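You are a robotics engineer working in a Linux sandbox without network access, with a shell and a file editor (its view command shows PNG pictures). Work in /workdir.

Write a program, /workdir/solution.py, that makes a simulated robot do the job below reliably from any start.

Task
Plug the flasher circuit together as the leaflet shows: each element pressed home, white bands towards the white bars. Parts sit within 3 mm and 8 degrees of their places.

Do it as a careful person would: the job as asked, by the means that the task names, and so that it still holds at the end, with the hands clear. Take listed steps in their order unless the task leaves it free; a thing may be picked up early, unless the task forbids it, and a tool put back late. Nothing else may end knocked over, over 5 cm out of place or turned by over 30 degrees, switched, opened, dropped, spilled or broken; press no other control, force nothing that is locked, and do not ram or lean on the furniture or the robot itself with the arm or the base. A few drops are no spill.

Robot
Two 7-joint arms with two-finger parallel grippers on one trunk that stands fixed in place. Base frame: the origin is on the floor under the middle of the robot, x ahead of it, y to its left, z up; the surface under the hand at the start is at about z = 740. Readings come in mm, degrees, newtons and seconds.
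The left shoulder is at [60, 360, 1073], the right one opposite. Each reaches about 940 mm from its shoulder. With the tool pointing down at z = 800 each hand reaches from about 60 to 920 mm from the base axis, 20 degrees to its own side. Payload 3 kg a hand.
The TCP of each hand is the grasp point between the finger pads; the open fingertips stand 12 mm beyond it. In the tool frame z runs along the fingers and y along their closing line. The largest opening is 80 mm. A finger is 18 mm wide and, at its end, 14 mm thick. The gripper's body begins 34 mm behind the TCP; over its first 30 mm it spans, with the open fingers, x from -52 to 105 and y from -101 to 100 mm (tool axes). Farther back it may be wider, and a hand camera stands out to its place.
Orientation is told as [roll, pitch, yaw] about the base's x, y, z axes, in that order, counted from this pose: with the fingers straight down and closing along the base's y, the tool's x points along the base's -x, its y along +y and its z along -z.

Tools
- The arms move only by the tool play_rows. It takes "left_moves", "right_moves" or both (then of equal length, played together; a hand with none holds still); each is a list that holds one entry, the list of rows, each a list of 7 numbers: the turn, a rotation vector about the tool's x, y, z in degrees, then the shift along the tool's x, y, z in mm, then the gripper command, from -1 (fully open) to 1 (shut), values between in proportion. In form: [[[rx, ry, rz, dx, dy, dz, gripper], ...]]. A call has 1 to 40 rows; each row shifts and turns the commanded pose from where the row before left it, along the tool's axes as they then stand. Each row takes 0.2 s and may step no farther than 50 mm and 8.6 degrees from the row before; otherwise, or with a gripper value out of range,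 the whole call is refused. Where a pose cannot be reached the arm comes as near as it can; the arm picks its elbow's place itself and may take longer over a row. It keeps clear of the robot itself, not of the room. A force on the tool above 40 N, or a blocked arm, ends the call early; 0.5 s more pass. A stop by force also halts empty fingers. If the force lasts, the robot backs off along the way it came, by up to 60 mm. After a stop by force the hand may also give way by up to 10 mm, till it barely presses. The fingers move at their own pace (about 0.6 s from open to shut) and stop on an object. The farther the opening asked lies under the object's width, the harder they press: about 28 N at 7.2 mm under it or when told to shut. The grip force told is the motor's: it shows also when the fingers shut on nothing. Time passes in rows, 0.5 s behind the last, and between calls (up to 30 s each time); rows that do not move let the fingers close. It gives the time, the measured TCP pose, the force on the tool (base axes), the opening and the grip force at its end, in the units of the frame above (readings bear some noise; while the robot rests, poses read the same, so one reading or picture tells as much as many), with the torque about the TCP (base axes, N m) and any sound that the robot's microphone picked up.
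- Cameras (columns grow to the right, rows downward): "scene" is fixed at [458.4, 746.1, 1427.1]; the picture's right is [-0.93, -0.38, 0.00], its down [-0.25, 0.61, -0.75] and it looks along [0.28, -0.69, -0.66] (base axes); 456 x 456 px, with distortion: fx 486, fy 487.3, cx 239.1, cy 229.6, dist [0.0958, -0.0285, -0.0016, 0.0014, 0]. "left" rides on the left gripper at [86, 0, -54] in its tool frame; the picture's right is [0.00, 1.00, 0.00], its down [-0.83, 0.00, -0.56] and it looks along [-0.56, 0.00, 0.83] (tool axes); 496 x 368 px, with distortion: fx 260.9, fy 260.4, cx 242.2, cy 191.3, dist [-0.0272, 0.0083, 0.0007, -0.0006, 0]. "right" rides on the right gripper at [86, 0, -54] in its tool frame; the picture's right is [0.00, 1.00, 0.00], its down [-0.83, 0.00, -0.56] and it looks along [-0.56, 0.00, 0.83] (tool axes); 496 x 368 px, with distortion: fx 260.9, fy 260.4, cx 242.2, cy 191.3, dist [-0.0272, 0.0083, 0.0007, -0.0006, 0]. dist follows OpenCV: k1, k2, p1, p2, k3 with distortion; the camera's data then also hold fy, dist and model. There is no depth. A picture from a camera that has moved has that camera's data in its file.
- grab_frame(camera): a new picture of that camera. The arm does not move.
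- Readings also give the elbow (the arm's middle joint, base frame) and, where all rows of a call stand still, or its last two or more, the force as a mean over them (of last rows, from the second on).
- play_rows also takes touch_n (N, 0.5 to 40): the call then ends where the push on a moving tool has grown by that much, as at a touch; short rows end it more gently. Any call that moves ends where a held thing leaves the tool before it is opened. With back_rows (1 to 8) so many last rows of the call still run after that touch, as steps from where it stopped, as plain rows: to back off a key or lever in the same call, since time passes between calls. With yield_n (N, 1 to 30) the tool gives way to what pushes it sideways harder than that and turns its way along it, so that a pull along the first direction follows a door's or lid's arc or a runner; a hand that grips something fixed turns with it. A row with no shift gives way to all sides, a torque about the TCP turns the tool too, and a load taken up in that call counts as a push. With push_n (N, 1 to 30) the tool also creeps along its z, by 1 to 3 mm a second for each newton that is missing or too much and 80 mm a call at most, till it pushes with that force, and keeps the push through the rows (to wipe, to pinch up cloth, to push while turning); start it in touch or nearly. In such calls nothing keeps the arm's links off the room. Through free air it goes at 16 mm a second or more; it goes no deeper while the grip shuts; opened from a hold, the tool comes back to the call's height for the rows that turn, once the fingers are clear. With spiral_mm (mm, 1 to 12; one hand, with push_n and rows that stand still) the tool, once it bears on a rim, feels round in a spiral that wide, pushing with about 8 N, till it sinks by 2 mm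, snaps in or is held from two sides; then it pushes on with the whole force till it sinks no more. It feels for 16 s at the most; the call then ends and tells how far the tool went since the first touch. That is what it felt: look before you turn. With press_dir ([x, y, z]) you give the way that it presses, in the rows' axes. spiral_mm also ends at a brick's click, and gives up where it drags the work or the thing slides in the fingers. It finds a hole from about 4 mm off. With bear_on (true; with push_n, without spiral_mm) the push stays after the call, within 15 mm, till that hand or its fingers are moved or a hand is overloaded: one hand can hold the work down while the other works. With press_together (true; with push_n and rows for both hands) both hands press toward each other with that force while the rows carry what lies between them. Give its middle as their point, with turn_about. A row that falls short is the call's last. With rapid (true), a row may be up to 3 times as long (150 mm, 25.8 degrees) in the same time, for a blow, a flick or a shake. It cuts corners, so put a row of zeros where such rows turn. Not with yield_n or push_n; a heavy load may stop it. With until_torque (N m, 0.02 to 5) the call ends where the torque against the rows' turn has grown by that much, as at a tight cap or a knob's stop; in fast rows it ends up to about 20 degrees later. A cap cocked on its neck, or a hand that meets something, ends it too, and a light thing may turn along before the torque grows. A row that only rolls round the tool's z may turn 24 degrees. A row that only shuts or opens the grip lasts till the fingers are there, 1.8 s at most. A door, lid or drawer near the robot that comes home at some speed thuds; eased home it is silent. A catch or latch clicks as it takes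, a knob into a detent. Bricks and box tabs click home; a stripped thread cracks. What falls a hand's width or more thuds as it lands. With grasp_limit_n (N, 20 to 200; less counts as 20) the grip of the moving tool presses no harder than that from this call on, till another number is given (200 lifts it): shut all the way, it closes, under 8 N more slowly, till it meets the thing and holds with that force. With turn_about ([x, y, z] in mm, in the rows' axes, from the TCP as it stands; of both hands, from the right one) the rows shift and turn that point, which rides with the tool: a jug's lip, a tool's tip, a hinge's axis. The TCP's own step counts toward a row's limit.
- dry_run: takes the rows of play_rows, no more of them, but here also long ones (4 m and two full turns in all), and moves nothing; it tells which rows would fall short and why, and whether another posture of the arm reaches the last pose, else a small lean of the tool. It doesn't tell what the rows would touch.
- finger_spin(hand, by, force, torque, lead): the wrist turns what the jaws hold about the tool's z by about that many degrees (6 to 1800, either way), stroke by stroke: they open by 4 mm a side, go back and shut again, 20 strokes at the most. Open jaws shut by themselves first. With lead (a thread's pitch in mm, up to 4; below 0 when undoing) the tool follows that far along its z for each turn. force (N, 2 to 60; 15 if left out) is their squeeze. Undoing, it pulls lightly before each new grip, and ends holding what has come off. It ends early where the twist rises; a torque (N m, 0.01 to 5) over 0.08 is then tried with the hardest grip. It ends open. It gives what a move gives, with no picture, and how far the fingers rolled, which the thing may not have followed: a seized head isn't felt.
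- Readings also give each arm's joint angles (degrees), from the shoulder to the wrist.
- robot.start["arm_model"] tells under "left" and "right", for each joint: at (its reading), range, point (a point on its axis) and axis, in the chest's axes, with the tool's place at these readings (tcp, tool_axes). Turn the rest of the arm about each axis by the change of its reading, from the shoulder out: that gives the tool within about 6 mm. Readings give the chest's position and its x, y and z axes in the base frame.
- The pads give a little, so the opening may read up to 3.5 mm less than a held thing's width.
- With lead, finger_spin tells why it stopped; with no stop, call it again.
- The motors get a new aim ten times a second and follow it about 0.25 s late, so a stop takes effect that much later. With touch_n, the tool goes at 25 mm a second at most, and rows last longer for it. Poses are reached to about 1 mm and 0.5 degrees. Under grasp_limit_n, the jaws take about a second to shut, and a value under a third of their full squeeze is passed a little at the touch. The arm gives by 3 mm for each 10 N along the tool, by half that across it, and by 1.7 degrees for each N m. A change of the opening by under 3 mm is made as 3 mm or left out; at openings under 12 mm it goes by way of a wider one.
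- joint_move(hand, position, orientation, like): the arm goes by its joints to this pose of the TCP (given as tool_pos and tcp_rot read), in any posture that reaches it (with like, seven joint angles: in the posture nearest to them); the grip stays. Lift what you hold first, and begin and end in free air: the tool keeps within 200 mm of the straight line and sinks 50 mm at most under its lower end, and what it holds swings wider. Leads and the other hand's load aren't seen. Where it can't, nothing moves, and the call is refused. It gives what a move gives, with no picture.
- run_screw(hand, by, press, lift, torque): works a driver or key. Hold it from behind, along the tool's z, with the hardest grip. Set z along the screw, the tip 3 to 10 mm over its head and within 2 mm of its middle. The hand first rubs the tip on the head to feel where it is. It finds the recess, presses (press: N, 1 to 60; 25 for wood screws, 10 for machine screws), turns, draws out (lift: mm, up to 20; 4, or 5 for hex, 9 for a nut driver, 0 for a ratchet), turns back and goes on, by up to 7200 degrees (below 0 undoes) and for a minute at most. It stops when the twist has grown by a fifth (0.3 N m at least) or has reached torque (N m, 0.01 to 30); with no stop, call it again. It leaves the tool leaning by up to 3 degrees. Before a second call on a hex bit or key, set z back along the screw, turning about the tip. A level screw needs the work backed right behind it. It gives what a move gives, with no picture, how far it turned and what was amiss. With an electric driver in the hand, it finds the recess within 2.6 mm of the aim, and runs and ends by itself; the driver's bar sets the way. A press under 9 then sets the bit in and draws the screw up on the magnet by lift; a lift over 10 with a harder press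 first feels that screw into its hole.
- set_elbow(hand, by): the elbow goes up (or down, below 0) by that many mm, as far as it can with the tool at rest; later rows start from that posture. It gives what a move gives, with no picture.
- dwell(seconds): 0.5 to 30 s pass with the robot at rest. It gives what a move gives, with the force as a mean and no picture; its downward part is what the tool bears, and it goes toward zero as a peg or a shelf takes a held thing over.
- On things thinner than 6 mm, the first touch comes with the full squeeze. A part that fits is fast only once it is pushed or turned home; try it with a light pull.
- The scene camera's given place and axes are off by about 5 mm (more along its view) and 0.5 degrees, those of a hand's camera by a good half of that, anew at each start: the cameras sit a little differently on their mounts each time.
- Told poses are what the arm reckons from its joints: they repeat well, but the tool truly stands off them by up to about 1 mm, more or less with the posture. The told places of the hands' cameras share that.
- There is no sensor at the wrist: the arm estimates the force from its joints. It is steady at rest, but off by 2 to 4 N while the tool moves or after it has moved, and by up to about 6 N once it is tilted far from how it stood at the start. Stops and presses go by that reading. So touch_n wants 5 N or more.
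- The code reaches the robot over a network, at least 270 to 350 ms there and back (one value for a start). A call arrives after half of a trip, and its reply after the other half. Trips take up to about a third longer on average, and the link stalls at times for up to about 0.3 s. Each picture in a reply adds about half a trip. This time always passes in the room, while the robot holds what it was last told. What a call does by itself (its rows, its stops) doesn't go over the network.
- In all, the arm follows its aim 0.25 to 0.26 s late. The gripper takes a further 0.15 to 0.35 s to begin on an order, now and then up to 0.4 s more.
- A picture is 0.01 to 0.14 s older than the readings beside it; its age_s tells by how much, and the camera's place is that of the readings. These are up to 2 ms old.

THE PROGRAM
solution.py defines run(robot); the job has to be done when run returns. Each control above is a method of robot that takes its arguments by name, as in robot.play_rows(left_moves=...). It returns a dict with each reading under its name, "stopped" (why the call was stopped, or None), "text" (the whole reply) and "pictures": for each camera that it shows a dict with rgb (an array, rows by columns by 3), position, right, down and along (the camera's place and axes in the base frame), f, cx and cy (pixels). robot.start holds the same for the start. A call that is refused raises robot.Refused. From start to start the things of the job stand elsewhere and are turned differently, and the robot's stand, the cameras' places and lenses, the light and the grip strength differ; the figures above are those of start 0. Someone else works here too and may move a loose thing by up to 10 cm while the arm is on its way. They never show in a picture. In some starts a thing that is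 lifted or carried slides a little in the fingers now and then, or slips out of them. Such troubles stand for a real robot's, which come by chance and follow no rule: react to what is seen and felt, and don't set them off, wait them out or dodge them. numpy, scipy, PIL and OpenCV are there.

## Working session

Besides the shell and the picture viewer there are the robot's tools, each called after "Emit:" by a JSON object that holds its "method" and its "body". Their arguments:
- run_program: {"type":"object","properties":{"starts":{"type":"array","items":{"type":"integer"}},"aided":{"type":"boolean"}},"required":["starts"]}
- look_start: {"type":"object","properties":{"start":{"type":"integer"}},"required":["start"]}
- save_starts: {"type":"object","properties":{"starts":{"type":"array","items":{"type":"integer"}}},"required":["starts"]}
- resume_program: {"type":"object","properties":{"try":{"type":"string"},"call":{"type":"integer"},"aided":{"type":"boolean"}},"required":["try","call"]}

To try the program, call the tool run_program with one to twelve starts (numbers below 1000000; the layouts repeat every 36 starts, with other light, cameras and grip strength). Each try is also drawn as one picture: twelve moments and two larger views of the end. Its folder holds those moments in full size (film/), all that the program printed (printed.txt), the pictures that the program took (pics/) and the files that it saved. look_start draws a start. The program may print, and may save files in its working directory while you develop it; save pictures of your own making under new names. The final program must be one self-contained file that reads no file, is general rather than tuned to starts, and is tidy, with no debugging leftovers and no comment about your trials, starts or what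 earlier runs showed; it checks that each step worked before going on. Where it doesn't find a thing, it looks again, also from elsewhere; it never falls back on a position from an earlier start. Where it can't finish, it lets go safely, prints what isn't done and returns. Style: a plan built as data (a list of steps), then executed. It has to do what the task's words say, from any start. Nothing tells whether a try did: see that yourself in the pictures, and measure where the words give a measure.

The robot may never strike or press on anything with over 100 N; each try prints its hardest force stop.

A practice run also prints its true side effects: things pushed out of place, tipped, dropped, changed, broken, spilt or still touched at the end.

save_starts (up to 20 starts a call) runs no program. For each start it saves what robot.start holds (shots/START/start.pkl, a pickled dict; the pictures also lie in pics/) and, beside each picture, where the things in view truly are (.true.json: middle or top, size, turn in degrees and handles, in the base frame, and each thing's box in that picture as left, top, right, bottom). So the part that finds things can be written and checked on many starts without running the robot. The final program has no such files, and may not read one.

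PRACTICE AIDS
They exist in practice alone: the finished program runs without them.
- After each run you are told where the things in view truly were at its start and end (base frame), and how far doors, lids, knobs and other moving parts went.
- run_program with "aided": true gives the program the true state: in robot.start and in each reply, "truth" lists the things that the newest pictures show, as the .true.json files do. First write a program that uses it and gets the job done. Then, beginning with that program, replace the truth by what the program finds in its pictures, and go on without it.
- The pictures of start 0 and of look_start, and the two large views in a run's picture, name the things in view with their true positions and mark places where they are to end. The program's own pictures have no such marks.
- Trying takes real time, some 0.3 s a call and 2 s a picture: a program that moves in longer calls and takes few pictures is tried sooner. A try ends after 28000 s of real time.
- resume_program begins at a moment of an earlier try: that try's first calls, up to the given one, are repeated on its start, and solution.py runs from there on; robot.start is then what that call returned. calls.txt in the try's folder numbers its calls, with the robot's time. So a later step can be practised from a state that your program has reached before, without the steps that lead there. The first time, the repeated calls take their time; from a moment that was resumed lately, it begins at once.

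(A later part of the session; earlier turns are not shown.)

Emit:
{"method": "run_program", "body": {"starts": [81,82,101,73,83,103,106,85,79,90,94,84]}}

```text
start 81: the program ran to its end; ended at 1846 s after 796 calls; force stops 0; side effects: none; picture: runs/030_start81/film.png
truly, at the start (base frame, mm): supply block middle [622.0, 191.0, 764.0], turned -3.0 degrees; fuse element middle [626.0, -275.0, 766.0], turned 90.0 degrees; key element middle [507.0, 119.0, 755.0], turned -144.0 degrees; diode element middle [594.0, -423.0, 749.0], turned 0.0 degrees; small resistor element middle [514.0, 22.0, 755.0], turned 162.0 degrees; small resistor element middle [680.0, -242.0, 755.0], turned 93.0 degrees; large resistor element middle [779.0, 80.0, 755.0], turned 135.0 degrees; large resistor element middle [638.0, -321.0, 755.0], turned -89.0 degrees; red lamp element middle [458.0, -385.0, 749.0], turned -59.0 degrees; green lamp element middle [626.0, 125.0, 768.0], turned -90.0 degrees; capacitor element middle [715.0, 200.0, 768.0], turned 89.0 degrees; capacitor element middle [753.0, -244.0, 755.0], turned 85.0 degrees; transistor element middle [787.0, -400.0, 755.0], turned -83.0 degrees; transistor element middle [792.0, -163.0, 755.0], turned 84.0 degrees; link plug middle [682.0, 236.0, 752.0], turned -81.0 degrees; link plug middle [428.0, -214.0, 746.0], turned 137.0 degrees
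truly, at the end (base frame, mm): supply block middle [642.0, 37.0, 774.0], turned -91.0 degrees; fuse element middle [704.0, 36.0, 775.0], turned 89.0 degrees; key element middle [733.0, -7.0, 776.0], turned -91.0 degrees; diode element middle [577.0, -3.0, 775.0], turned -90.0 degrees; small resistor element middle [700.0, -191.0, 775.0], turned -91.0 degrees; small resistor element middle [702.0, -51.0, 775.0], turned -91.0 degrees; large resistor element middle [701.0, -144.0, 775.0], turned 89.0 degrees; large resistor element middle [702.0, -98.0, 775.0], turned -91.0 degrees; red lamp element middle [656.0, -50.0, 778.0], turned -91.0 degrees; green lamp element middle [654.0, -190.0, 778.0], turned -91.0 degrees; capacitor element middle [632.0, -85.0, 777.0], turned -91.0 degrees; capacitor element middle [630.0, -155.0, 777.0], turned -91.0 degrees; transistor element middle [598.0, -189.0, 776.0], turned -91.0 degrees; transistor element middle [600.0, -49.0, 776.0], turned -91.0 degrees; link plug middle [575.0, -118.0, 773.0], turned -91.0 degrees; link plug middle [733.0, -122.0, 773.0], turned 89.0 degrees
=

start 82: the program ran to its end; ended at 3622 s after 1549 calls; force stops 0; side effects: fl diode is still touched; picture: runs/030_start82/film.png
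truly, at the start (base frame, mm): supply block middle [702.0, 213.0, 760.0], turned -65.0 degrees; fuse element middle [708.0, -225.0, 766.0], turned -179.0 degrees; key element middle [522.0, -56.0, 755.0], turned -79.0 degrees; diode element middle [652.0, -272.0, 755.0], turned 6.0 degrees; small resistor element middle [480.0, 271.0, 752.0], turned -180.0 degrees; small resistor element middle [789.0, -147.0, 755.0], turned -146.0 degrees; large resistor element middle [793.0, 170.0, 765.0], turned -133.0 degrees; large resistor element middle [738.0, -360.0, 755.0], turned -107.0 degrees; red lamp element middle [583.0, -189.0, 755.0], turned -139.0 degrees; green lamp element middle [698.0, 147.0, 755.0], turned -5.0 degrees; capacitor element middle [598.0, 214.0, 755.0], turned 12.0 degrees; capacitor element middle [768.0, -225.0, 767.0], turned 0.0 degrees; transistor element middle [832.0, -348.0, 753.0], turned 0.0 degrees; transistor element middle [788.0, 117.0, 755.0], turned -99.0 degrees; link plug middle [806.0, 302.0, 752.0], turned -64.0 degrees; link plug middle [472.0, -155.0, 746.0], turned 179.0 degrees
truly, at the end (base frame, mm): supply block middle [412.0, 60.0, 754.0], turned 180.0 degrees; fuse element middle [789.0, -230.0, 755.0], turned -3.0 degrees; key element middle [713.0, 40.0, 776.0], turned 88.0 degrees; diode element middle [467.0, 5.0, 858.0], turned 180.0 degrees; small resistor element middle [681.0, -4.0, 775.0], turned -92.0 degrees; small resistor element middle [677.0, -144.0, 775.0], turned 89.0 degrees; large resistor element middle [680.0, -51.0, 775.0], turned 88.0 degrees; large resistor element middle [678.0, -97.0, 775.0], turned 88.0 degrees; red lamp element middle [635.0, -2.0, 778.0], turned -91.0 degrees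; green lamp element middle [631.0, -142.0, 778.0], turned -92.0 degrees; capacitor element middle [608.0, -106.0, 777.0], turned -92.0 degrees; capacitor element middle [610.0, -36.0, 777.0], turned 88.0 degrees; transistor element middle [579.0, 0.0, 776.0], turned -92.0 degrees; transistor element middle [575.0, -140.0, 776.0], turned -92.0 degrees; link plug middle [711.0, -75.0, 773.0], turned 88.0 degrees; link plug middle [553.0, -70.0, 773.0], turned -92.0 degrees
=

start 101: the program ran to its end; ended at 3604 s after 1565 calls; force stops 6, the hardest at 40 N; side effects: none; picture: runs/030_start101/film.png
truly, at the start (base frame, mm): supply block middle [887.0, 283.0, 759.0], turned -107.0 degrees; fuse element middle [676.0, -175.0, 766.0], turned 90.0 degrees; key element middle [551.0, 252.0, 755.0], turned 34.0 degrees; diode element middle [831.0, -295.0, 755.0], turned -100.0 degrees; small resistor element middle [464.0, 10.0, 749.0], turned -25.0 degrees; small resistor element middle [781.0, -175.0, 765.0], turned -1.0 degrees; large resistor element middle [835.0, 182.0, 755.0], turned 97.0 degrees; large resistor element middle [740.0, -305.0, 755.0], turned -95.0 degrees; red lamp element middle [487.0, -233.0, 749.0], turned 13.0 degrees; green lamp element middle [676.0, 225.0, 768.0], turned -90.0 degrees; capacitor element middle [674.0, 266.0, 755.0], turned -150.0 degrees; capacitor element middle [833.0, 73.0, 755.0], turned -89.0 degrees; transistor element middle [690.0, -318.0, 754.0], turned -90.0 degrees; transistor element middle [794.0, 255.0, 755.0], turned -100.0 degrees; link plug middle [853.0, 338.0, 752.0], turned -7.0 degrees; link plug middle [543.0, -21.0, 750.0], turned 23.0 degrees
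truly, at the end (base frame, mm): supply block middle [891.0, 282.0, 759.0], turned -108.0 degrees; fuse element middle [652.0, -181.0, 766.0], turned 87.0 degrees; key element middle [545.0, 254.0, 755.0], turned 32.0 degrees; diode element middle [891.0, -315.0, 756.0], turned -113.0 degrees; small resistor element middle [733.0, 39.0, 775.0], turned 87.0 degrees; small resistor element middle [834.0, -189.0, 755.0], turned -2.0 degrees; large resistor element middle [460.0, 40.0, 757.0], turned 0.0 degrees; large resistor element middle [703.0, -316.0, 755.0], turned -92.0 degrees; red lamp element middle [487.0, -233.0, 749.0], turned 13.0 degrees; green lamp element middle [668.0, 219.0, 768.0], turned -93.0 degrees; capacitor element middle [669.0, 263.0, 755.0], turned -153.0 degrees; capacitor element middle [444.0, -101.0, 749.0], turned -89.0 degrees; transistor element middle [668.0, -330.0, 753.0], turned -93.0 degrees; transistor element middle [797.0, 247.0, 755.0], turned -91.0 degrees; link plug middle [760.0, -33.0, 773.0], turned 86.0 degrees; link plug middle [603.0, -23.0, 773.0], turned 87.0 degrees
=

start 73: the program ran to its end; ended at 3603 s after 1661 calls; force stops 0; side effects: club pile was pushed out of place; picture: runs/030_start73/film.png
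truly, at the start (base frame, mm): supply block middle [861.0, 215.0, 760.0], turned -41.0 degrees; fuse element middle [727.0, -192.0, 755.0], turned -107.0 degrees; key element middle [584.0, 149.0, 752.0], turned -170.0 degrees; diode element middle [799.0, -374.0, 752.0], turned -155.0 degrees; small resistor element middle [587.0, 11.0, 753.0], turned -158.0 degrees; small resistor element middle [794.0, -225.0, 765.0], turned -90.0 degrees; large resistor element middle [792.0, 142.0, 755.0], turned 121.0 degrees; large resistor element middle [727.0, -260.0, 755.0], turned -54.0 degrees; red lamp element middle [617.0, -181.0, 755.0], turned 91.0 degrees; green lamp element middle [726.0, 175.0, 768.0], turned -90.0 degrees; capacitor element middle [729.0, 222.0, 755.0], turned 94.0 degrees; capacitor element middle [882.0, 39.0, 755.0], turned 85.0 degrees; transistor element middle [826.0, -311.0, 767.0], turned 177.0 degrees; transistor element middle [893.0, 119.0, 755.0], turned -144.0 degrees; link plug middle [727.0, 285.0, 752.0], turned 120.0 degrees; link plug middle [593.0, 99.0, 750.0], turned 40.0 degrees
truly, at the end (base frame, mm): supply block middle [794.0, 430.0, 764.0], turned -179.0 degrees; fuse element middle [662.0, 35.0, 768.0], turned 1.0 degrees; diode element middle [796.0, -373.0, 749.0], turned -160.0 degrees; small resistor element middle [737.0, 80.0, 783.0], turned -89.0 degrees; small resistor element middle [734.0, 220.0, 783.0], turned -89.0 degrees; large resistor element middle [735.0, 173.0, 783.0], turned 91.0 degrees; large resistor element middle [736.0, 127.0, 783.0], turned 91.0 degrees; red lamp element middle [571.0, 32.0, 775.0], turned 1.0 degrees; green lamp element middle [677.0, 388.0, 781.0], turned -179.0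 degrees; capacitor element middle [665.0, 184.0, 790.0], turned 91.0 degrees; capacitor element middle [666.0, 114.0, 790.0], turned 91.0 degrees; transistor element middle [770.0, -99.0, 775.0], turned -179.0 degrees; transistor element middle [863.0, 391.0, 752.0], turned -179.0 degrees; link plug middle [466.0, -121.0, 746.0], turned -90.0 degrees; link plug middle [610.0, 148.0, 789.0], turned -88.0 degrees; flasher plug board middle [685.0, 194.0, 769.0], turned -89.0 degrees
=

start 83: the program ran to its end; ended at 1278 s after 590 calls; force stops 0; side effects: none; picture: runs/030_start83/film.png
truly, at the start (base frame, mm): supply block middle [771.0, 436.0, 760.0], turned -167.0 degrees; fuse element middle [676.0, -75.0, 766.0], turned 90.0 degrees; key element middle [467.0, 294.0, 749.0], turned -74.0 degrees; diode element middle [744.0, -150.0, 765.0], turned -180.0 degrees; small resistor element middle [587.0, 410.0, 765.0], turned -8.0 degrees; small resistor element middle [766.0, -67.0, 765.0], turned -161.0 degrees; large resistor element middle [744.0, 325.0, 765.0], turned -90.0 degrees; large resistor element middle [748.0, -226.0, 756.0], turned -100.0 degrees; red lamp element middle [618.0, -205.0, 755.0], turned -69.0 degrees; green lamp element middle [841.0, 219.0, 755.0], turned -32.0 degrees; capacitor element middle [684.0, 364.0, 755.0], turned -174.0 degrees; capacitor element middle [838.0, 14.0, 755.0], turned 102.0 degrees; transistor element middle [704.0, -196.0, 755.0], turned -173.0 degrees; transistor element middle [819.0, 315.0, 767.0], turned -3.0 degrees; link plug middle [685.0, 436.0, 752.0], turned -89.0 degrees; link plug middle [538.0, 188.0, 750.0], turned -21.0 degrees
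truly, at the end (base frame, mm): supply block middle [690.0, 236.0, 774.0], turned -90.0 degrees; fuse element middle [752.0, 235.0, 775.0], turned 89.0 degrees; key element middle [781.0, 193.0, 776.0], turned -90.0 degrees; diode element middle [625.0, 194.0, 775.0], turned -90.0 degrees; small resistor element middle [751.0, 148.0, 775.0], turned -91.0 degrees; small resistor element middle [750.0, 8.0, 775.0], turned -90.0 degrees; large resistor element middle [750.0, 101.0, 775.0], turned 89.0 degrees; large resistor element middle [750.0, 55.0, 775.0], turned 89.0 degrees; red lamp element middle [705.0, 148.0, 778.0], turned -90.0 degrees; green lamp element middle [704.0, 8.0, 778.0], turned -90.0 degrees; capacitor element middle [680.0, 114.0, 777.0], turned 90.0 degrees; capacitor element middle [680.0, 44.0, 777.0], turned -90.0 degrees; transistor element middle [648.0, 9.0, 776.0], turned -91.0 degrees; transistor element middle [649.0, 149.0, 776.0], turned -90.0 degrees; link plug middle [624.0, 79.0, 773.0], turned -91.0 degrees; link plug middle [782.0, 78.0, 773.0], turned -91.0 degrees
=

start 103: the program ran to its end; ended at 1499 s after 694 calls; force stops 0; side effects: none; picture: runs/030_start103/film.png
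truly, at the start (base frame, mm): supply block middle [846.0, 306.0, 758.0], turned -143.0 degrees; fuse element middle [745.0, -131.0, 766.0], turned 127.0 degrees; key element middle [564.0, 297.0, 755.0], turned 3.0 degrees; diode element middle [795.0, -252.0, 755.0], turned -21.0 degrees; small resistor element middle [604.0, 384.0, 755.0], turned -81.0 degrees; small resistor element middle [844.0, 5.0, 755.0], turned -142.0 degrees; large resistor element middle [843.0, 214.0, 755.0], turned 149.0 degrees; large resistor element middle [729.0, -253.0, 755.0], turned -48.0 degrees; red lamp element middle [585.0, -234.0, 755.0], turned 31.0 degrees; green lamp element middle [711.0, 240.0, 755.0], turned -122.0 degrees; capacitor element middle [724.0, 383.0, 755.0], turned 18.0 degrees; capacitor element middle [805.0, -96.0, 755.0], turned -99.0 degrees; transistor element middle [835.0, -189.0, 767.0], turned 177.0 degrees; transistor element middle [788.0, 247.0, 755.0], turned -94.0 degrees; link plug middle [692.0, 319.0, 752.0], turned 170.0 degrees; link plug middle [577.0, -98.0, 752.0], turned -75.0 degrees
truly, at the end (base frame, mm): supply block middle [687.0, 188.0, 774.0], turned -90.0 degrees; fuse element middle [749.0, 189.0, 775.0], turned 91.0 degrees; key element middle [780.0, 147.0, 776.0], turned -90.0 degrees; diode element middle [624.0, 146.0, 775.0], turned -90.0 degrees; small resistor element middle [750.0, 102.0, 775.0], turned 90.0 degrees; small resistor element middle [751.0, -38.0, 775.0], turned 90.0 degrees; large resistor element middle [750.0, 55.0, 775.0], turned 90.0 degrees; large resistor element middle [750.0, 9.0, 775.0], turned -90.0 degrees; red lamp element middle [704.0, 101.0, 778.0], turned -89.0 degrees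; green lamp element middle [705.0, -39.0, 778.0], turned -89.0 degrees; capacitor element middle [680.0, 66.0, 777.0], turned 91.0 degrees; capacitor element middle [680.0, -4.0, 777.0], turned 90.0 degrees; transistor element middle [648.0, 101.0, 776.0], turned -90.0 degrees; transistor element middle [649.0, -39.0, 776.0], turned -90.0 degrees; link plug middle [782.0, 32.0, 773.0], turned 90.0 degrees; link plug middle [624.0, 31.0, 773.0], turned 91.0 degrees
=

start 106: the program ran to its end; ended at 3608 s after 1562 calls; force stops 1, the hardest at 40 N; side effects: shirt basket was pushed out of place; club tee was pushed out of place; fl green is still touched; picture: runs/030_start106/film.png
truly, at the start (base frame, mm): supply block middle [860.0, 365.0, 754.0], turned -125.0 degrees; fuse element middle [782.0, -152.0, 755.0], turned -11.0 degrees; key element middle [509.0, -13.0, 755.0], turned 163.0 degrees; diode element middle [746.0, -264.0, 755.0], turned -142.0 degrees; small resistor element middle [483.0, 374.0, 752.0], turned 180.0 degrees; small resistor element middle [694.0, -125.0, 765.0], turned -90.0 degrees; large resistor element middle [779.0, 135.0, 755.0], turned 131.0 degrees; large resistor element middle [628.0, -273.0, 754.0], turned -75.0 degrees; red lamp element middle [539.0, -161.0, 755.0], turned 55.0 degrees; green lamp element middle [626.0, 275.0, 768.0], turned -90.0 degrees; capacitor element middle [637.0, 381.0, 755.0], turned -115.0 degrees; capacitor element middle [782.0, -63.0, 755.0], turned -95.0 degrees; transistor element middle [809.0, -231.0, 755.0], turned 15.0 degrees; transistor element middle [669.0, 286.0, 767.0], turned 177.0 degrees; link plug middle [721.0, 320.0, 752.0], turned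 43.0 degrees; link plug middle [496.0, -235.0, 748.0], turned -94.0 degrees
truly, at the end (base frame, mm): supply block middle [860.0, 365.0, 754.0], turned -125.0 degrees; fuse element middle [780.0, -236.0, 755.0], turned -31.0 degrees; key element middle [501.0, -112.0, 755.0], turned 166.0 degrees; diode element middle [746.0, -331.0, 755.0], turned -121.0 degrees; small resistor element middle [682.0, 10.0, 775.0], turned 93.0 degrees; red lamp element middle [421.0, -58.0, 760.0], turned 180.0 degrees; green lamp element middle [459.0, 0.0, 860.0], turned 78.0 degrees; capacitor element middle [614.0, -29.0, 777.0], turned 93.0 degrees; transistor element middle [811.0, -314.0, 755.0], turned 18.0 degrees; transistor element middle [410.0, 21.0, 749.0], turned -85.0 degrees; link plug middle [560.0, -67.0, 773.0], turned -87.0 degrees; flasher plug board middle [636.0, -18.0, 758.0], turned -87.0 degrees; flasher work board middle [648.0, -14.0, 750.0], turned -87.0 degrees
=

start 85: the program ran to its end; ended at 1407 s after 634 calls; force stops 0; side effects: none; picture: runs/030_start85/film.png
truly, at the start (base frame, mm): supply block middle [718.0, 336.0, 760.0], turned 59.0 degrees; fuse element middle [652.0, -141.0, 755.0], turned -29.0 degrees; key element middle [457.0, 49.0, 749.0], turned -171.0 degrees; diode element middle [691.0, -216.0, 755.0], turned -51.0 degrees; small resistor element middle [462.0, 306.0, 749.0], turned 11.0 degrees; small resistor element middle [780.0, 40.0, 755.0], turned 163.0 degrees; large resistor element middle [693.0, 259.0, 755.0], turned -133.0 degrees; large resistor element middle [756.0, -218.0, 755.0], turned 84.0 degrees; red lamp element middle [460.0, -121.0, 749.0], turned 54.0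 degrees; green lamp element middle [626.0, 225.0, 768.0], turned -90.0 degrees; capacitor element middle [626.0, 300.0, 767.0], turned 0.0 degrees; capacitor element middle [724.0, -140.0, 755.0], turned -120.0 degrees; transistor element middle [830.0, -274.0, 753.0], turned 0.0 degrees; transistor element middle [782.0, 193.0, 755.0], turned -87.0 degrees; link plug middle [819.0, 245.0, 754.0], turned -91.0 degrees; link plug middle [547.0, -221.0, 752.0], turned 20.0 degrees
truly, at the end (base frame, mm): supply block middle [635.0, 137.0, 774.0], turned -90.0 degrees; fuse element middle [697.0, 136.0, 775.0], turned 90.0 degrees; key element middle [727.0, 94.0, 776.0], turned -90.0 degrees; diode element middle [571.0, 95.0, 775.0], turned -90.0 degrees; small resistor element middle [697.0, -91.0, 775.0], turned 90.0 degrees; small resistor element middle [697.0, 49.0, 775.0], turned 90.0 degrees; large resistor element middle [697.0, -44.0, 775.0], turned 90.0 degrees; large resistor element middle [697.0, 2.0, 775.0], turned -90.0 degrees; red lamp element middle [651.0, 50.0, 778.0], turned -90.0 degrees; green lamp element middle [651.0, -90.0, 778.0], turned -90.0 degrees; capacitor element middle [627.0, 15.0, 777.0], turned -90.0 degrees; capacitor element middle [627.0, -55.0, 777.0], turned 90.0 degrees; transistor element middle [595.0, 50.0, 776.0], turned -90.0 degrees; transistor element middle [595.0, -90.0, 776.0], turned -90.0 degrees; link plug middle [571.0, -20.0, 773.0], turned -90.0 degrees; link plug middle [729.0, -21.0, 773.0], turned 90.0 degrees
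=

start 79: the program ran to its end; ended at 1244 s after 572 calls; force stops 0; side effects: none; picture: runs/030_start79/film.png
truly, at the start (base frame, mm): supply block middle [778.0, 293.0, 764.0], turned 139.0 degrees; fuse element middle [626.0, -175.0, 766.0], turned 90.0 degrees; key element middle [584.0, 268.0, 755.0], turned 78.0 degrees; diode element middle [755.0, -242.0, 765.0], turned 45.0 degrees; small resistor element middle [410.0, 151.0, 749.0], turned -72.0 degrees; small resistor element middle [713.0, -206.0, 755.0], turned 107.0 degrees; large resistor element middle [694.0, 225.0, 765.0], turned -90.0 degrees; large resistor element middle [730.0, -303.0, 755.0], turned -119.0 degrees; red lamp element middle [544.0, -217.0, 755.0], turned 33.0 degrees; green lamp element middle [626.0, 225.0, 768.0], turned -90.0 degrees; capacitor element middle [651.0, 334.0, 755.0], turned 106.0 degrees; capacitor element middle [768.0, -175.0, 767.0], turned 0.0 degrees; transistor element middle [661.0, -299.0, 755.0], turned -130.0 degrees; transistor element middle [789.0, 147.0, 755.0], turned 62.0 degrees; link plug middle [642.0, 264.0, 752.0], turned 99.0 degrees; link plug middle [520.0, -297.0, 752.0], turned 173.0 degrees
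truly, at the end (base frame, mm): supply block middle [635.0, 136.0, 774.0], turned -90.0 degrees; fuse element middle [697.0, 136.0, 775.0], turned -90.0 degrees; key element middle [727.0, 94.0, 776.0], turned 90.0 degrees; diode element middle [571.0, 95.0, 775.0], turned -90.0 degrees; small resistor element middle [697.0, 49.0, 775.0], turned 90.0 degrees; small resistor element middle [696.0, -91.0, 775.0], turned 91.0 degrees; large resistor element middle [697.0, 2.0, 775.0], turned -90.0 degrees; large resistor element middle [697.0, -44.0, 775.0], turned 90.0 degrees; red lamp element middle [651.0, 49.0, 778.0], turned -90.0 degrees; green lamp element middle [650.0, -91.0, 778.0], turned -90.0 degrees; capacitor element middle [627.0, -56.0, 777.0], turned -90.0 degrees; capacitor element middle [627.0, 14.0, 777.0], turned 90.0 degrees; transistor element middle [594.0, -91.0, 776.0], turned -90.0 degrees; transistor element middle [595.0, 49.0, 776.0], turned -90.0 degrees; link plug middle [571.0, -20.0, 773.0], turned -90.0 degrees; link plug middle [729.0, -21.0, 773.0], turned -90.0 degrees
=

start 90: the program ran to its end; ended at 1461 s after 689 calls; force stops 0; side effects: none; picture: runs/030_start90/film.png
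truly, at the start (base frame, mm): supply block middle [760.0, 417.0, 764.0], turned 121.0 degrees; fuse element middle [670.0, -40.0, 755.0], turned 172.0 degrees; key element middle [483.0, 462.0, 749.0], turned -75.0 degrees; diode element middle [807.0, -114.0, 755.0], turned 24.0 degrees; small resistor element middle [492.0, 162.0, 749.0], turned -16.0 degrees; small resistor element middle [839.0, 83.0, 755.0], turned -39.0 degrees; large resistor element middle [740.0, 292.0, 755.0], turned -27.0 degrees; large resistor element middle [822.0, -220.0, 754.0], turned -90.0 degrees; red lamp element middle [567.0, 15.0, 755.0], turned -176.0 degrees; green lamp element middle [676.0, 325.0, 768.0], turned -90.0 degrees; capacitor element middle [840.0, 432.0, 755.0], turned 163.0 degrees; capacitor element middle [818.0, -75.0, 767.0], turned 0.0 degrees; transistor element middle [730.0, -190.0, 755.0], turned 6.0 degrees; transistor element middle [833.0, 21.0, 755.0], turned 114.0 degrees; link plug middle [846.0, 268.0, 752.0], turned -71.0 degrees; link plug middle [561.0, -69.0, 752.0], turned -75.0 degrees
truly, at the end (base frame, mm): supply block middle [685.0, 237.0, 774.0], turned -90.0 degrees; fuse element middle [747.0, 237.0, 775.0], turned -90.0 degrees; key element middle [777.0, 195.0, 776.0], turned 91.0 degrees; diode element middle [621.0, 195.0, 775.0], turned -90.0 degrees; small resistor element middle [748.0, 150.0, 775.0], turned -90.0 degrees; small resistor element middle [748.0, 10.0, 775.0], turned 90.0 degrees; large resistor element middle [748.0, 57.0, 775.0], turned 90.0 degrees; large resistor element middle [748.0, 103.0, 775.0], turned -90.0 degrees; red lamp element middle [702.0, 150.0, 778.0], turned -90.0 degrees; green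 lamp element middle [702.0, 10.0, 778.0], turned -90.0 degrees; capacitor element middle [678.0, 45.0, 777.0], turned 90.0 degrees; capacitor element middle [678.0, 115.0, 777.0], turned 90.0 degrees; transistor element middle [646.0, 150.0, 776.0], turned -90.0 degrees; transistor element middle [646.0, 10.0, 776.0], turned -90.0 degrees; link plug middle [622.0, 80.0, 773.0], turned -90.0 degrees; link plug middle [780.0, 80.0, 773.0], turned -90.0 degrees
=

start 94: the program ran to its end; ended at 1391 s after 675 calls; force stops 0; side effects: none; picture: runs/030_start94/film.png
truly, at the start (base frame, mm): supply block middle [822.0, 216.0, 760.0], turned 0.0 degrees; fuse element middle [731.0, -193.0, 755.0], turned 101.0 degrees; key element middle [445.0, 275.0, 749.0], turned 39.0 degrees; diode element middle [802.0, -339.0, 755.0], turned -163.0 degrees; small resistor element middle [577.0, 164.0, 765.0], turned 1.0 degrees; small resistor element middle [613.0, -195.0, 755.0], turned -135.0 degrees; large resistor element middle [680.0, 186.0, 765.0], turned -2.0 degrees; large resistor element middle [679.0, -268.0, 755.0], turned 145.0 degrees; red lamp element middle [491.0, -352.0, 753.0], turned 180.0 degrees; green lamp element middle [618.0, 139.0, 755.0], turned 2.0 degrees; capacitor element middle [610.0, 282.0, 755.0], turned 144.0 degrees; capacitor element middle [768.0, -225.0, 767.0], turned 0.0 degrees; transistor element middle [749.0, -267.0, 755.0], turned 79.0 degrees; transistor element middle [660.0, 140.0, 755.0], turned 99.0 degrees; link plug middle [618.0, 219.0, 752.0], turned 15.0 degrees; link plug middle [515.0, -275.0, 752.0], turned -89.0 degrees
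truly, at the end (base frame, mm): supply block middle [635.0, 87.0, 774.0], turned -90.0 degrees; fuse element middle [697.0, 87.0, 775.0], turned -90.0 degrees; key element middle [727.0, 45.0, 776.0], turned 91.0 degrees; diode element middle [571.0, 45.0, 775.0], turned -89.0 degrees; small resistor element middle [697.0, 0.0, 775.0], turned -90.0 degrees; small resistor element middle [698.0, -140.0, 775.0], turned 90.0 degrees; large resistor element middle [697.0, -47.0, 775.0], turned -89.0 degrees; large resistor element middle [698.0, -93.0, 775.0], turned 90.0 degrees; red lamp element middle [651.0, 0.0, 778.0], turned -90.0 degrees; green lamp element middle [652.0, -140.0, 778.0], turned -90.0 degrees; capacitor element middle [628.0, -105.0, 777.0], turned 90.0 degrees; capacitor element middle [627.0, -35.0, 777.0], turned 90.0 degrees; transistor element middle [595.0, 0.0, 776.0], turned -90.0 degrees; transistor element middle [596.0, -140.0, 776.0], turned -90.0 degrees; link plug middle [729.0, -70.0, 773.0], turned 90.0 degrees; link plug middle [571.0, -70.0, 773.0], turned 91.0 degrees
=

start 84: the program ran to its end; ended at 2150 s after 980 calls; force stops 0; side effects: none; picture: runs/030_start84/film.png
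truly, at the start (base frame, mm): supply block middle [830.0, 237.0, 760.0], turned 109.0 degrees; fuse element middle [676.0, -275.0, 766.0], turned 90.0 degrees; key element middle [420.0, 206.0, 749.0], turned -162.0 degrees; diode element middle [868.0, -375.0, 755.0], turned -81.0 degrees; small resistor element middle [453.0, -60.0, 749.0], turned 73.0 degrees; small resistor element middle [744.0, -275.0, 765.0], turned -90.0 degrees; large resistor element middle [744.0, 125.0, 765.0], turned -90.0 degrees; large resistor element middle [644.0, -313.0, 755.0], turned -119.0 degrees; red lamp element middle [597.0, -401.0, 755.0], turned -117.0 degrees; green lamp element middle [676.0, 125.0, 768.0], turned -90.0 degrees; capacitor element middle [816.0, 157.0, 755.0], turned -40.0 degrees; capacitor element middle [844.0, -106.0, 755.0], turned -172.0 degrees; transistor element middle [766.0, -317.0, 755.0], turned 94.0 degrees; transistor element middle [843.0, -52.0, 755.0], turned -160.0 degrees; link plug middle [707.0, 231.0, 752.0], turned 107.0 degrees; link plug middle [570.0, -131.0, 752.0], turned -175.0 degrees
truly, at the end (base frame, mm): 
=
```

```bash
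cd /workdir; cat > tr.sh <<'E'
#!/bin/bash
# top-level lines of a log
grep -E "^ *[0-9.]+ ( {0,2}[A-Za-z])" runs/$1/log.txt | cut -c1-${2:-110}
E
chmod +x tr.sh; for s in 81 83 103 85 79 90 94 84; do echo == $s; ./tr.sh 030_start$s | grep -v "hand: pick"; done
```

```text
== 81
   80.6 board [650.4 -74.5 770. ] -0.01 {'left': array([0.2, 0.3, 0.1]), 'right': array([-0.2, -0.3, -0.1])}
  123.0   capacitor: slide it off its rail
  503.4 board [655.5 -73.9 770.1] -0.79 {'left': array([0.2, 0.3, 0.2]), 'right': array([-0.2, -0.3, -0.3])}
  681.2   the right arm was stopped on its way: stopped (right hand): the held thing left the tool; the comman
  776.7   the right arm was stopped on its way: stopped (right hand): the held thing left the tool; the comman
 1289.6   the fingers did not get round the transistor
 1322.7   the right arm was stopped on its way: stopped (right hand): the held thing left the tool; the comman
 1399.7   the fingers did not get round the transistor
 1845.9 All elements are plugged in.
 1845.9 END wall 2890 cpu 111
== 83
   83.7 board [699.4 125.1 770.9] 0.06 {'left': array([ 0.8,  0.2, -1.8]), 'right': array([-0.8, -0.2,  0.4])}
  835.1   the green lamp does not lie as expected
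 1277.9 All elements are plugged in.
 1277.9 END wall 1849 cpu 75
== 103
   86.5 board [700.4  75.3 769.5] 0.04 {'left': array([ 0.2, -0.2, -0.3]), 'right': array([-0.2,  0.2,  0.5])}
  792.0   the transistor does not lie as expected
 1109.0   the key does not lie as expected
 1196.2   the fuse does not lie as expected
 1270.5   the supply does not lie as expected
 1498.4 All elements are plugged in.
 1498.4 END wall 2162 cpu 90
== 85
   93.3 board [650.   25.2 770. ] -0.0 {'left': array([-0.4,  0. , -0.2]), 'right': array([ 0.4, -0. ,  0.2])}
 1406.5 All elements are plugged in.
 1406.5 END wall 2048 cpu 78
== 79
   89.4 board [649.8  25.2 769.8] 0.03 {'left': array([ 0.2,  0.1, -0.1]), 'right': array([-0.2, -0.1,  0.2])}
  837.8   no room to grasp the transistor so
 1243.8 All elements are plugged in.
 1243.8 END wall 1828 cpu 80
== 90
   90.3 board [700.2 125.1 770.3] 0.02 {'left': array([-0. , -0.2, -0.3]), 'right': array([0. , 0.2, 0.2])}
 1012.8   the key is not in the fingers
 1461.2 All elements are plugged in.
 1461.2 END wall 2069 cpu 80
== 94
   80.6 board [649.9 -24.6 769.7] 0.01 {'left': array([0. , 0.5, 0.1]), 'right': array([-0. , -0.5, -0.1])}
  364.6   the orange resistor does not lie as expected
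  418.5   the fingers did not get round the orange resistor
  522.0   the capacitor does not lie as expected
  787.2   the transistor does not lie as expected
 1390.5 All elements are plugged in.
 1390.5 END wall 2007 cpu 88
== 84
   87.4 board [700.3 -74.7 770. ] -0.02 {'left': array([-0.2, -0.3, -0. ]), 'right': array([0.2, 0.3, 0. ])}
  187.2   the right arm was stopped on its way: stopped (right hand): the held thing left the tool; the comman
  253.2   the right hand did not get hold of the link
  281.7   the link did not stay where it was laid
  812.7 Step place failed: no link is to be seen
 2147.0 Step place failed: no link is to be seen
 2149.8 Not done: link at (-78, -45)
 2149.8 END wall 2791 cpu 132
```

```bash
cd /workdir; ./tr.sh 030_start82 80 | awk '{$1=int($1)};1' | head -120
```

```text
84 board [649.8 -24.6 769.6] 0.04 {'left': array([-0.4, 0. , -0.3]), 'righ
109 fuse: slide it off its rail
109 capacitor, right hand: pick, pass, lay
576 board [655.7 -25.1 769.5] 0.68 {'left': array([-0.5, 0.1, -0.5]), 'righ
667 link, left hand: pick, lay
708 link, left hand: pick, pass, plug
764 link, right hand: pick, lay
788 link, left hand: pick, pass, plug
852 yellow resistor, left hand: pick, pass, plug
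918 yellow resistor, right hand: pick, lay
952 yellow resistor, left hand: pick, pass, plug
1007 orange resistor, left hand: pick, plug
1044 orange resistor, right hand: pick, lay
1073 orange resistor, left hand: pick, pass, plug
1139 capacitor, left hand: pick, pass, plug
1195 capacitor, left hand: pick, pass, plug
1255 transistor, right hand: pick, lay
1281 transistor, right hand: pick, pass, plug
1334 transistor, left hand: pick, lay
1358 transistor, right hand: pick, pass, plug
1426 red lamp, right hand: pick, lay
1454 red lamp, right hand: pick, pass, plug
1526 green lamp, left hand: pick, lay
1549 green lamp, right hand: pick, pass, plug
1611 key, right hand: pick, lay
1640 key, right hand: pick, pass, plug
1702 fuse, right hand: pick, lay
1713 the fuse does not lie as expected
1729 fuse, right hand: pick, lay
1746 the fuse is not in the fingers
1773 fuse, right hand: pick, lay
1779 the fuse does not lie as expected
1792 fuse, right hand: pick, lay
1810 the fuse is not in the fingers
1853 fuse, right hand: pick, lay
1871 the fuse is not in the fingers
1901 fuse, right hand: pick, lay
1923 the fuse is not in the fingers
1936 fuse, right hand: pick, lay
1953 the fuse is not in the fingers
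2000 fuse, right hand: pick, lay
2014 the fuse is not in the fingers
2028 fuse, right hand: pick, lay
2036 the fuse does not lie as expected
2052 fuse, right hand: pick, lay
2066 the fingers did not get round the fuse
2079 Step place failed: the fuse could not be plugged in
2079 supply, left hand: pick, plug
2089 the supply does not lie as expected
2101 supply, left hand: pick, pass, plug
2140 the sockets are not to be seen where they should be
2235 supply, right hand: pick, pass, pass, plug
2328 the pins of the supply do not find their sockets
2353 supply, left hand: pick, pass, pass, plug
2454 the pins of the supply do not find their sockets
2478 supply, left hand: pick, pass, pass, plug
2580 the pins of the supply do not find their sockets
2606 supply, right hand: pick, pass, pass, plug
2705 the pins of the supply do not find their sockets
2730 supply, right hand: pick, pass, pass, plug
2827 the pins of the supply do not find their sockets
2852 supply, left hand: pick, pass, pass, plug
2946 the pins of the supply do not find their sockets
2971 supply, left hand: pick, pass, pass, plug
3072 the pins of the supply do not find their sockets
3096 supply, right hand: pick, pass, pass, plug
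3196 the pins of the supply do not find their sockets
3221 Step place failed: the supply could not be plugged in
3221 diode, right hand: pick, pass, plug
3269 the sockets are not to be seen where they should be
3363 diode, left hand: pick, pass, plug
3458 the pins of the diode do not find their sockets
3482 diode, left hand: pick, pass, plug
3568 the pins of the diode do not find their sockets
3592 diode, left hand: pick, pass, plug
3621 CAP
3621 END wall 5743 cpu 181
```

```bash
cd /workdir; for s in 101 73 106; do echo == $s; ./tr.sh 030_start$s 75 | awk '{$1=int($1)};1' | head -48 | sed 's/ hand: / /' | paste -sd'|' ; done
```

```text
== 101
85 board [700.2 26. 770.5] 0.01 {'left': array([-0.4, 0.2, 0.3]),|111 yellow resistor: slide it off its rail|473 board [705.1 26.5 770.4] 0.5 {'left': array([-0.5, 0.2, 0.2]), '|501 link, left pick, lay|535 link, left pick, pass, plug|597 link, right pick, lay|620 link, right pick, lay|646 link, left pick, pass, plug|702 yellow resistor, right pick, pass, plug|758 yellow resistor, right pick, lay|777 the yellow resistor is not in the fingers|818 yellow resistor, right pick, lay|836 the yellow resistor is not in the fingers|863 yellow resistor, right pick, lay|884 the yellow resistor is not in the fingers|910 yellow resistor, right pick, lay|927 the fingers did not get round the yellow resistor|939 yellow resistor, right pick, lay|956 the yellow resistor is not in the fingers|969 yellow resistor, right pick, lay|986 the yellow resistor is not in the fingers|1029 yellow resistor, right pick, lay|1047 the yellow resistor is not in the fingers|1090 yellow resistor, right pick, lay|1106 the fingers did not get round the yellow resistor|1124 yellow resistor, right pick, lay|1140 the yellow resistor is not in the fingers|1181 yellow resistor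, right pick, lay|1202 the yellow resistor is not in the fingers|1244 Step place failed: the yellow resistor could not be plugged in|1244 orange resistor, left pick, lay|1255 the orange resistor does not lie as expected|1310 orange resistor, left pick, lay|1347 orange resistor, right pick, pass, plug|1398 the sockets are not to be seen where they should be|1558 orange resistor, left pick, pass, plug|1655 the pins of the orange resistor do not find their sockets|1678 orange resistor, right pick, pass, pass, plug|1791 the pins of the orange resistor do not find their sockets|1814 orange resistor, left pick, pass, pass, plug|1921 the pins of the orange resistor do not find their sockets|1943 orange resistor, right pick, pass, pass, plug|2056 the pins of the orange resistor do not find their sockets|2079 orange resistor, right pick, pass, plug|2165 the pins of the orange resistor do not find their sockets|2188 orange resistor, left pick, pass, pass, plug|2288 the pins of the orange resistor do not find their sockets|2311 orange resistor, left pick, pass, pass, plug
== 73
83 board [750.2 -24.8 769.9] -0.06 {'left': array([-0.1, -0.3, -0.1]),|83 link, right pick, lay|128 link, right pick, lay|153 link, right pick, lay|177 link, left pick, lay|205 link, right pick, lay|230 link, right pick, lay|259 link, left pick, lay|291 link, right pick, lay|317 link, right pick, lay|338 link, left pick, lay|368 Step place failed: the link could not be plugged in|368 link, right pick, pass, plug|430 yellow resistor, right pick, plug|462 yellow resistor, left pick, pass, plug|521 orange resistor, left pick, lay|552 orange resistor, left pick, pass, plug|605 orange resistor, right pick, lay|635 orange resistor, left pick, pass, plug|696 capacitor, left pick, lay|737 capacitor, right pick, pass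, plug|805 capacitor, left pick, lay|849 capacitor, left pick, pass, plug|900 transistor, right pick, plug|919 the right arm was stopped on its way: stopped (right hand): the h|1172 transistor, left pick, plug|1182 the transistor does not lie as expected|1317 transistor, right pick, pass, pass, plug|1331 the fingers did not get round the transistor|1440 transistor, right pick, pass, pass, plug|1450 the transistor does not lie as expected|1610 transistor, right pick, plug|1624 the fingers did not get round the transistor|1785 transistor, left pick, plug|1798 the transistor does not lie as expected|1928 transistor, left pick, pass, pass, plug|1947 the fingers did not get round the transistor|2102 transistor, right pick, plug|2117 the fingers did not get round the transistor|2265 transistor, right pick, pass, pass, plug|2281 the fingers did not get round the transistor|2397 transistor, right pick, pass, pass, plug|2405 the transistor does not lie as expected|2531 Step place failed: the transistor could not be plugged in|2531 transistor, right pick, pass, pass, plug|2547 the fingers did not get round the transistor|2685 transistor, left pick, pass, pass, plug|2699 the transistor does not lie as expected
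== 106
82 board [650. 75. 769.9] -0.03 {'left': array([0.2, 0. , 0.1]), 'r|82 link, right pick, lay|152 link, right pick, pass, plug|208 link, left pick, lay|232 link, left pick, pass, plug|285 yellow resistor, right pick, plug|316 yellow resistor, left pick, pass, plug|378 orange resistor, left pick, lay|407 orange resistor, right pick, pass, plug|464 orange resistor, right pick, lay|509 orange resistor, right pick, pass, plug|566 capacitor, right pick, lay|592 capacitor, left pick, pass, plug|650 capacitor, left pick, lay|677 capacitor, right pick, pass, plug|740 transistor, left pick, plug|757 the left arm was stopped on its way: stopped (left hand): the hel|762 the transistor is not in the fingers|810 transistor, left pick, pass, plug|816 the transistor does not lie as expected|858 transistor, right pick, lay|868 the transistor does not lie as expected|1052 transistor, right pick, pass, plug|1063 the fingers did not get round the transistor|1079 transistor, right pick, pass, plug|1086 the fingers did not get round the transistor|1103 transistor, left pick, lay|1120 the fingers did not get round the transistor|1132 transistor, left pick, lay|1137 the transistor does not lie as expected|1150 transistor, left pick, pass, plug|1160 the fingers did not get round the transistor|1176 transistor, left pick, pass, plug|1187 the fingers did not get round the transistor|1199 transistor, left pick, lay|1206 the transistor does not lie as expected|1219 Step place failed: the transistor could not be plugged in|1219 transistor, right pick, lay|1230 the transistor does not lie as expected|1246 transistor, right pick, pass, plug|1256 the fingers did not get round the transistor|1273 transistor, left pick, lay|1284 no room to grasp the transistor so|1295 transistor, left pick, pass, plug|1304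 the fingers did not get round the transistor|1318 transistor, left pick, pass, plug|1328 the transistor does not lie as expected|1346 transistor, left pick, pass, plug
```

```bash
cd /workdir; awk '$1>=900 && $1<=960' runs/030_start73/log.txt | cut -c1-220; echo; awk '$1>=740 && $1<=815' runs/030_start106/log.txt | cut -c1-220; echo; for s in 83 103; do grep -A7 "transistor, " runs/030_start$s/log.txt | grep -A3 "pick .*up\[-\?0. *-\?0. *1" | cut -c1-170; done
```

```text
  900.7       refit/sits capacitor v[95] d[-0.1 -0.  -1.3 -2.8  1.7 -1.6] s0.95 m0.03
  900.7   transistor, right hand: pick, plug
  900.7     pick [  76.6 -283.8   -0.7] up[-0.  0.  1.] (1, 0, 1, 0) w18.0 open28 rough=False cost0.1 tilt3
  909.8       refit/pick transistor v[96] d[ 0.6 -0.3  0.1 -0.3  0.2  0.9] s0.75 m0.50
  915.5       shut right 17.2
  917.3     plug step 8 tilt0 cost0.1
  919.9   the right arm was stopped on its way: stopped (right hand): the held thing left the tool; the commanded pose is now the measured one
  919.9     recover
  930.8       refit/take_stock red lamp v[98, 99] d[  9.3   0.3   8.8  -0.1 -10.7   0.1] s-0.41 m-0.02
  930.8     examine
  946.0       fit red lamp v[100, 101, 102] [-138.6 -136.6  -13.2] s-0.21 m0.05
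  946.0       refit/take_stock supply v[98, 97] d[-4.1 -0.4  5.6  0.1  9.3  0.2] s-0.24 m-0.08
  946.0     examine

  740.2       refit/sits capacitor v[84] d[ 0.5  0.1  0.  -2.9 -1.4  1.8] s1.03 m0.30
  740.2   transistor, left hand: pick, plug
  740.2     pick [ 19.6 211.6  -1.1] up[0.1 0.  1. ] (0, 0, 1, 0) w36.0 open46 rough=False cost0.1 tilt3
  747.4       refit/pick transistor v[85] d[ 1.4 -1.6 -0.3 -0.1  0.3  6. ] s1.10 m0.53
  753.5       shut left 35.5
  755.1     plug step 8 tilt0 cost1.6
  757.8   the left arm was stopped on its way: stopped (left hand): the held thing left the tool; the commanded pose is now the measured one
  757.8     recover
  757.8     put_down
  757.8     lay [-250.   -35.1   -7.2] up[0. 0. 1.]
  762.6   the transistor is not in the fingers
  762.6     recover
  778.5       refit/take_stock key v[86, 87, 88] d[ -3.1  -0.1   1.1   0.1 -17.6   0.6] s-0.66 m0.09
  778.5     examine
  795.0       fit key v[89, 90, 91] [-109.2  -73.8  -12.1] s-0.09 m0.11
  795.0     search 2 -> [('trans', [-134.0, 162.0, -10.0], 0.7, 0.14), ('key', [-147.0, -184.0, -15.0], 1.12, 0.37)]
  795.0     examine
  810.4       fit transistor v[92, 93, 94] [-131.   178.1  -16.1] s0.53 m0.04
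  810.4   transistor, left hand: pick, pass, plug
  810.4     pick [-131.   178.1  -16.1] up[ 0.1  0.8 -0.6] (0, 255, 1, 0) w36.0 open46 rough=False cost1.4 tilt21
```

View /workdir/runs/030_start106/film.png

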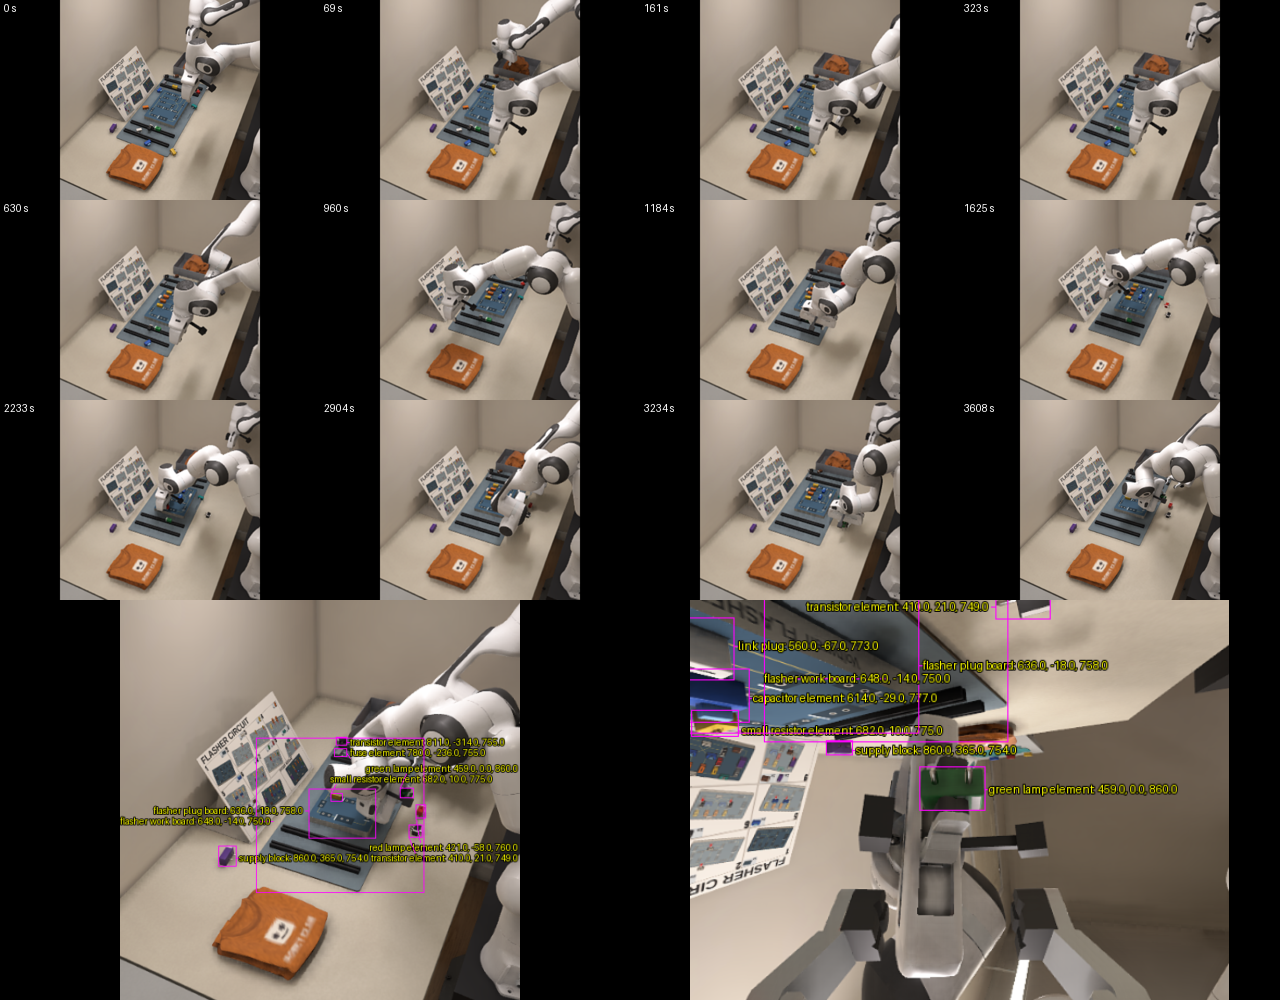

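```bash
cd /workdir; ls runs | grep 019; for s in 1 11 34; do echo == $s; cat runs/019_start$s/printed.txt 2>/dev/null | cut -c1-140; done; for s in 83 103; do grep -A6 "transistor, " runs/030_start$s/log.txt | grep -A4 "pick .*up\[.* 1\. *\]" | cut -c1-170; done; grep -n "" runs/019_start1/calls.txt | tail -22 | cut -c1-60 | paste -sd' '
```

```text
019_start1
019_start10
019_start11
019_start29
019_start9
== 1
free fit up [ 0.04 -0.    1.  ] 0.8155508490564616 0.3309525832265755
at [  75.49 -284.03    0.32] [ 0.04  1.   -0.03] 0.46407191473931103 -0.60140429190894
right (0, 0, -1, 0)
round [ 0.  -0.8  1.3] [-0.08 -0.04  0.01]
gap 35.1 [-0.8 -2.6  1.2] [-0.1   0.07  0.02]
2 0.8 [ 0.  -2.5 -1.1] [-0.11  0.04  0.02] 35.1
4 1.6 [ 0.9 -2.3 -2.6] [-0.13  0.05  0.01] 35.1
6 2.5 [ 0.4 -2.2 -2.8] [-0.14  0.02  0.02] 35.1
9 4.6 [-2.6 -1.6 -9.7] [-0.17  0.13  0.04] 35.1
14 20.6 [ 0.7 -0.1 -0.7] [ 0.03 -0.05  0.14] 35.1
20 19.0 [ 1.3 -0.1 -1.3] [-0.01  0.03  0.16] 35.1
== 11
free fit up [0.07 0.01 1.  ] 0.86918697178236 0.27496437558953923
at [119.2  189.41   0.14] [0.04 1.   0.01] 0.8768355738568638 0.24492714348898958
left (0, 0, 1, 0)
round [ 1.  -1.6  0.6] [0.11 0.32 0.35]
gap 35.4 [ 0.6 -1.   0.4] [0.09 0.36 0.25]
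2 0.9 [ 0.2 -1.2 -3.4] [0.06 0.37 0.28] 35.4
4 2.1 [ 0.1 -1.3 -5. ] [0.02 0.37 0.27] 35.4
6 3.8 [ 0.4 -1.3 -6.2] [0.01 0.38 0.28] 35.4
9 6.0 [-0.2 -1.2 -8.8] [-0.02  0.38  0.26] 35.4
14 9.7 [ -0.6  -1.3 -12.1] [-0.05  0.42  0.29] 35.4
20 26.3 [ 1.  -1.  -0.1] [0.25 0.13 0.06] 35.4
== 34
  620.3     pick [119.9 189.2  -0.4] up[ 0.1 -0.   1. ] (0, 0, 1, 0) w36.0 open46 rough=False cost0.1 tilt5
  629.7       refit/pick transistor v[75] d[-1.3 -0.5  0.   0.2  0.6  3. ] s1.09 m0.22
  635.7       shut left 35.4
  637.5     plug step 8 tilt0 cost1.6
  640.5       refit/check_hold transistor v[76] d[-0.9 -0.4 -1.4  0.3 -0.5  0.3] s0.74 m0.33
  750.0     pick [ 135.9 -264.1   -1. ] up[0.1 0.  1. ] (1, 0, -1, 0) w18.0 open28 rough=False cost0.5 tilt4
  754.6       refit/pick transistor v[82] d[ 1.  -1.1  0.3 -0.6 -0.4  6.3] s0.95 m0.49
  760.6       shut right 17.5
  762.5     plug step 8 tilt0 cost0.1
  768.3       refit/check_hold transistor v[83] d[-0.9 -0.  -0.2 -0.3  1.1 -0.1] s0.69 m0.24
31:31 54.0 s joint_move 32:32 54.3 s grab_frame 33:33 56.9 s play_rows 34:34 64.5 s joint_move 35:35 67.9 s play_rows 36:36 69.9 s play_rows 37:37 70.2 s grab_frame 38:38 71.5 s play_rows 39:39 72.9 s play_rows 40:40 74.0 s play_rows 41:41 75.4 s play_rows 42:42 76.4 s play_rows 43:43 77.9 s play_rows 44:44 78.9 s play_rows 45:45 80.4 s play_rows 46:46 80.7 s grab_frame 47:47 82.0 s play_rows 48:48 83.5 s play_rows 49:49 84.5 s play_rows 50:50 86.0 s play_rows 51:51 86.3 s grab_frame 52:52 88.0 s play_rows
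```

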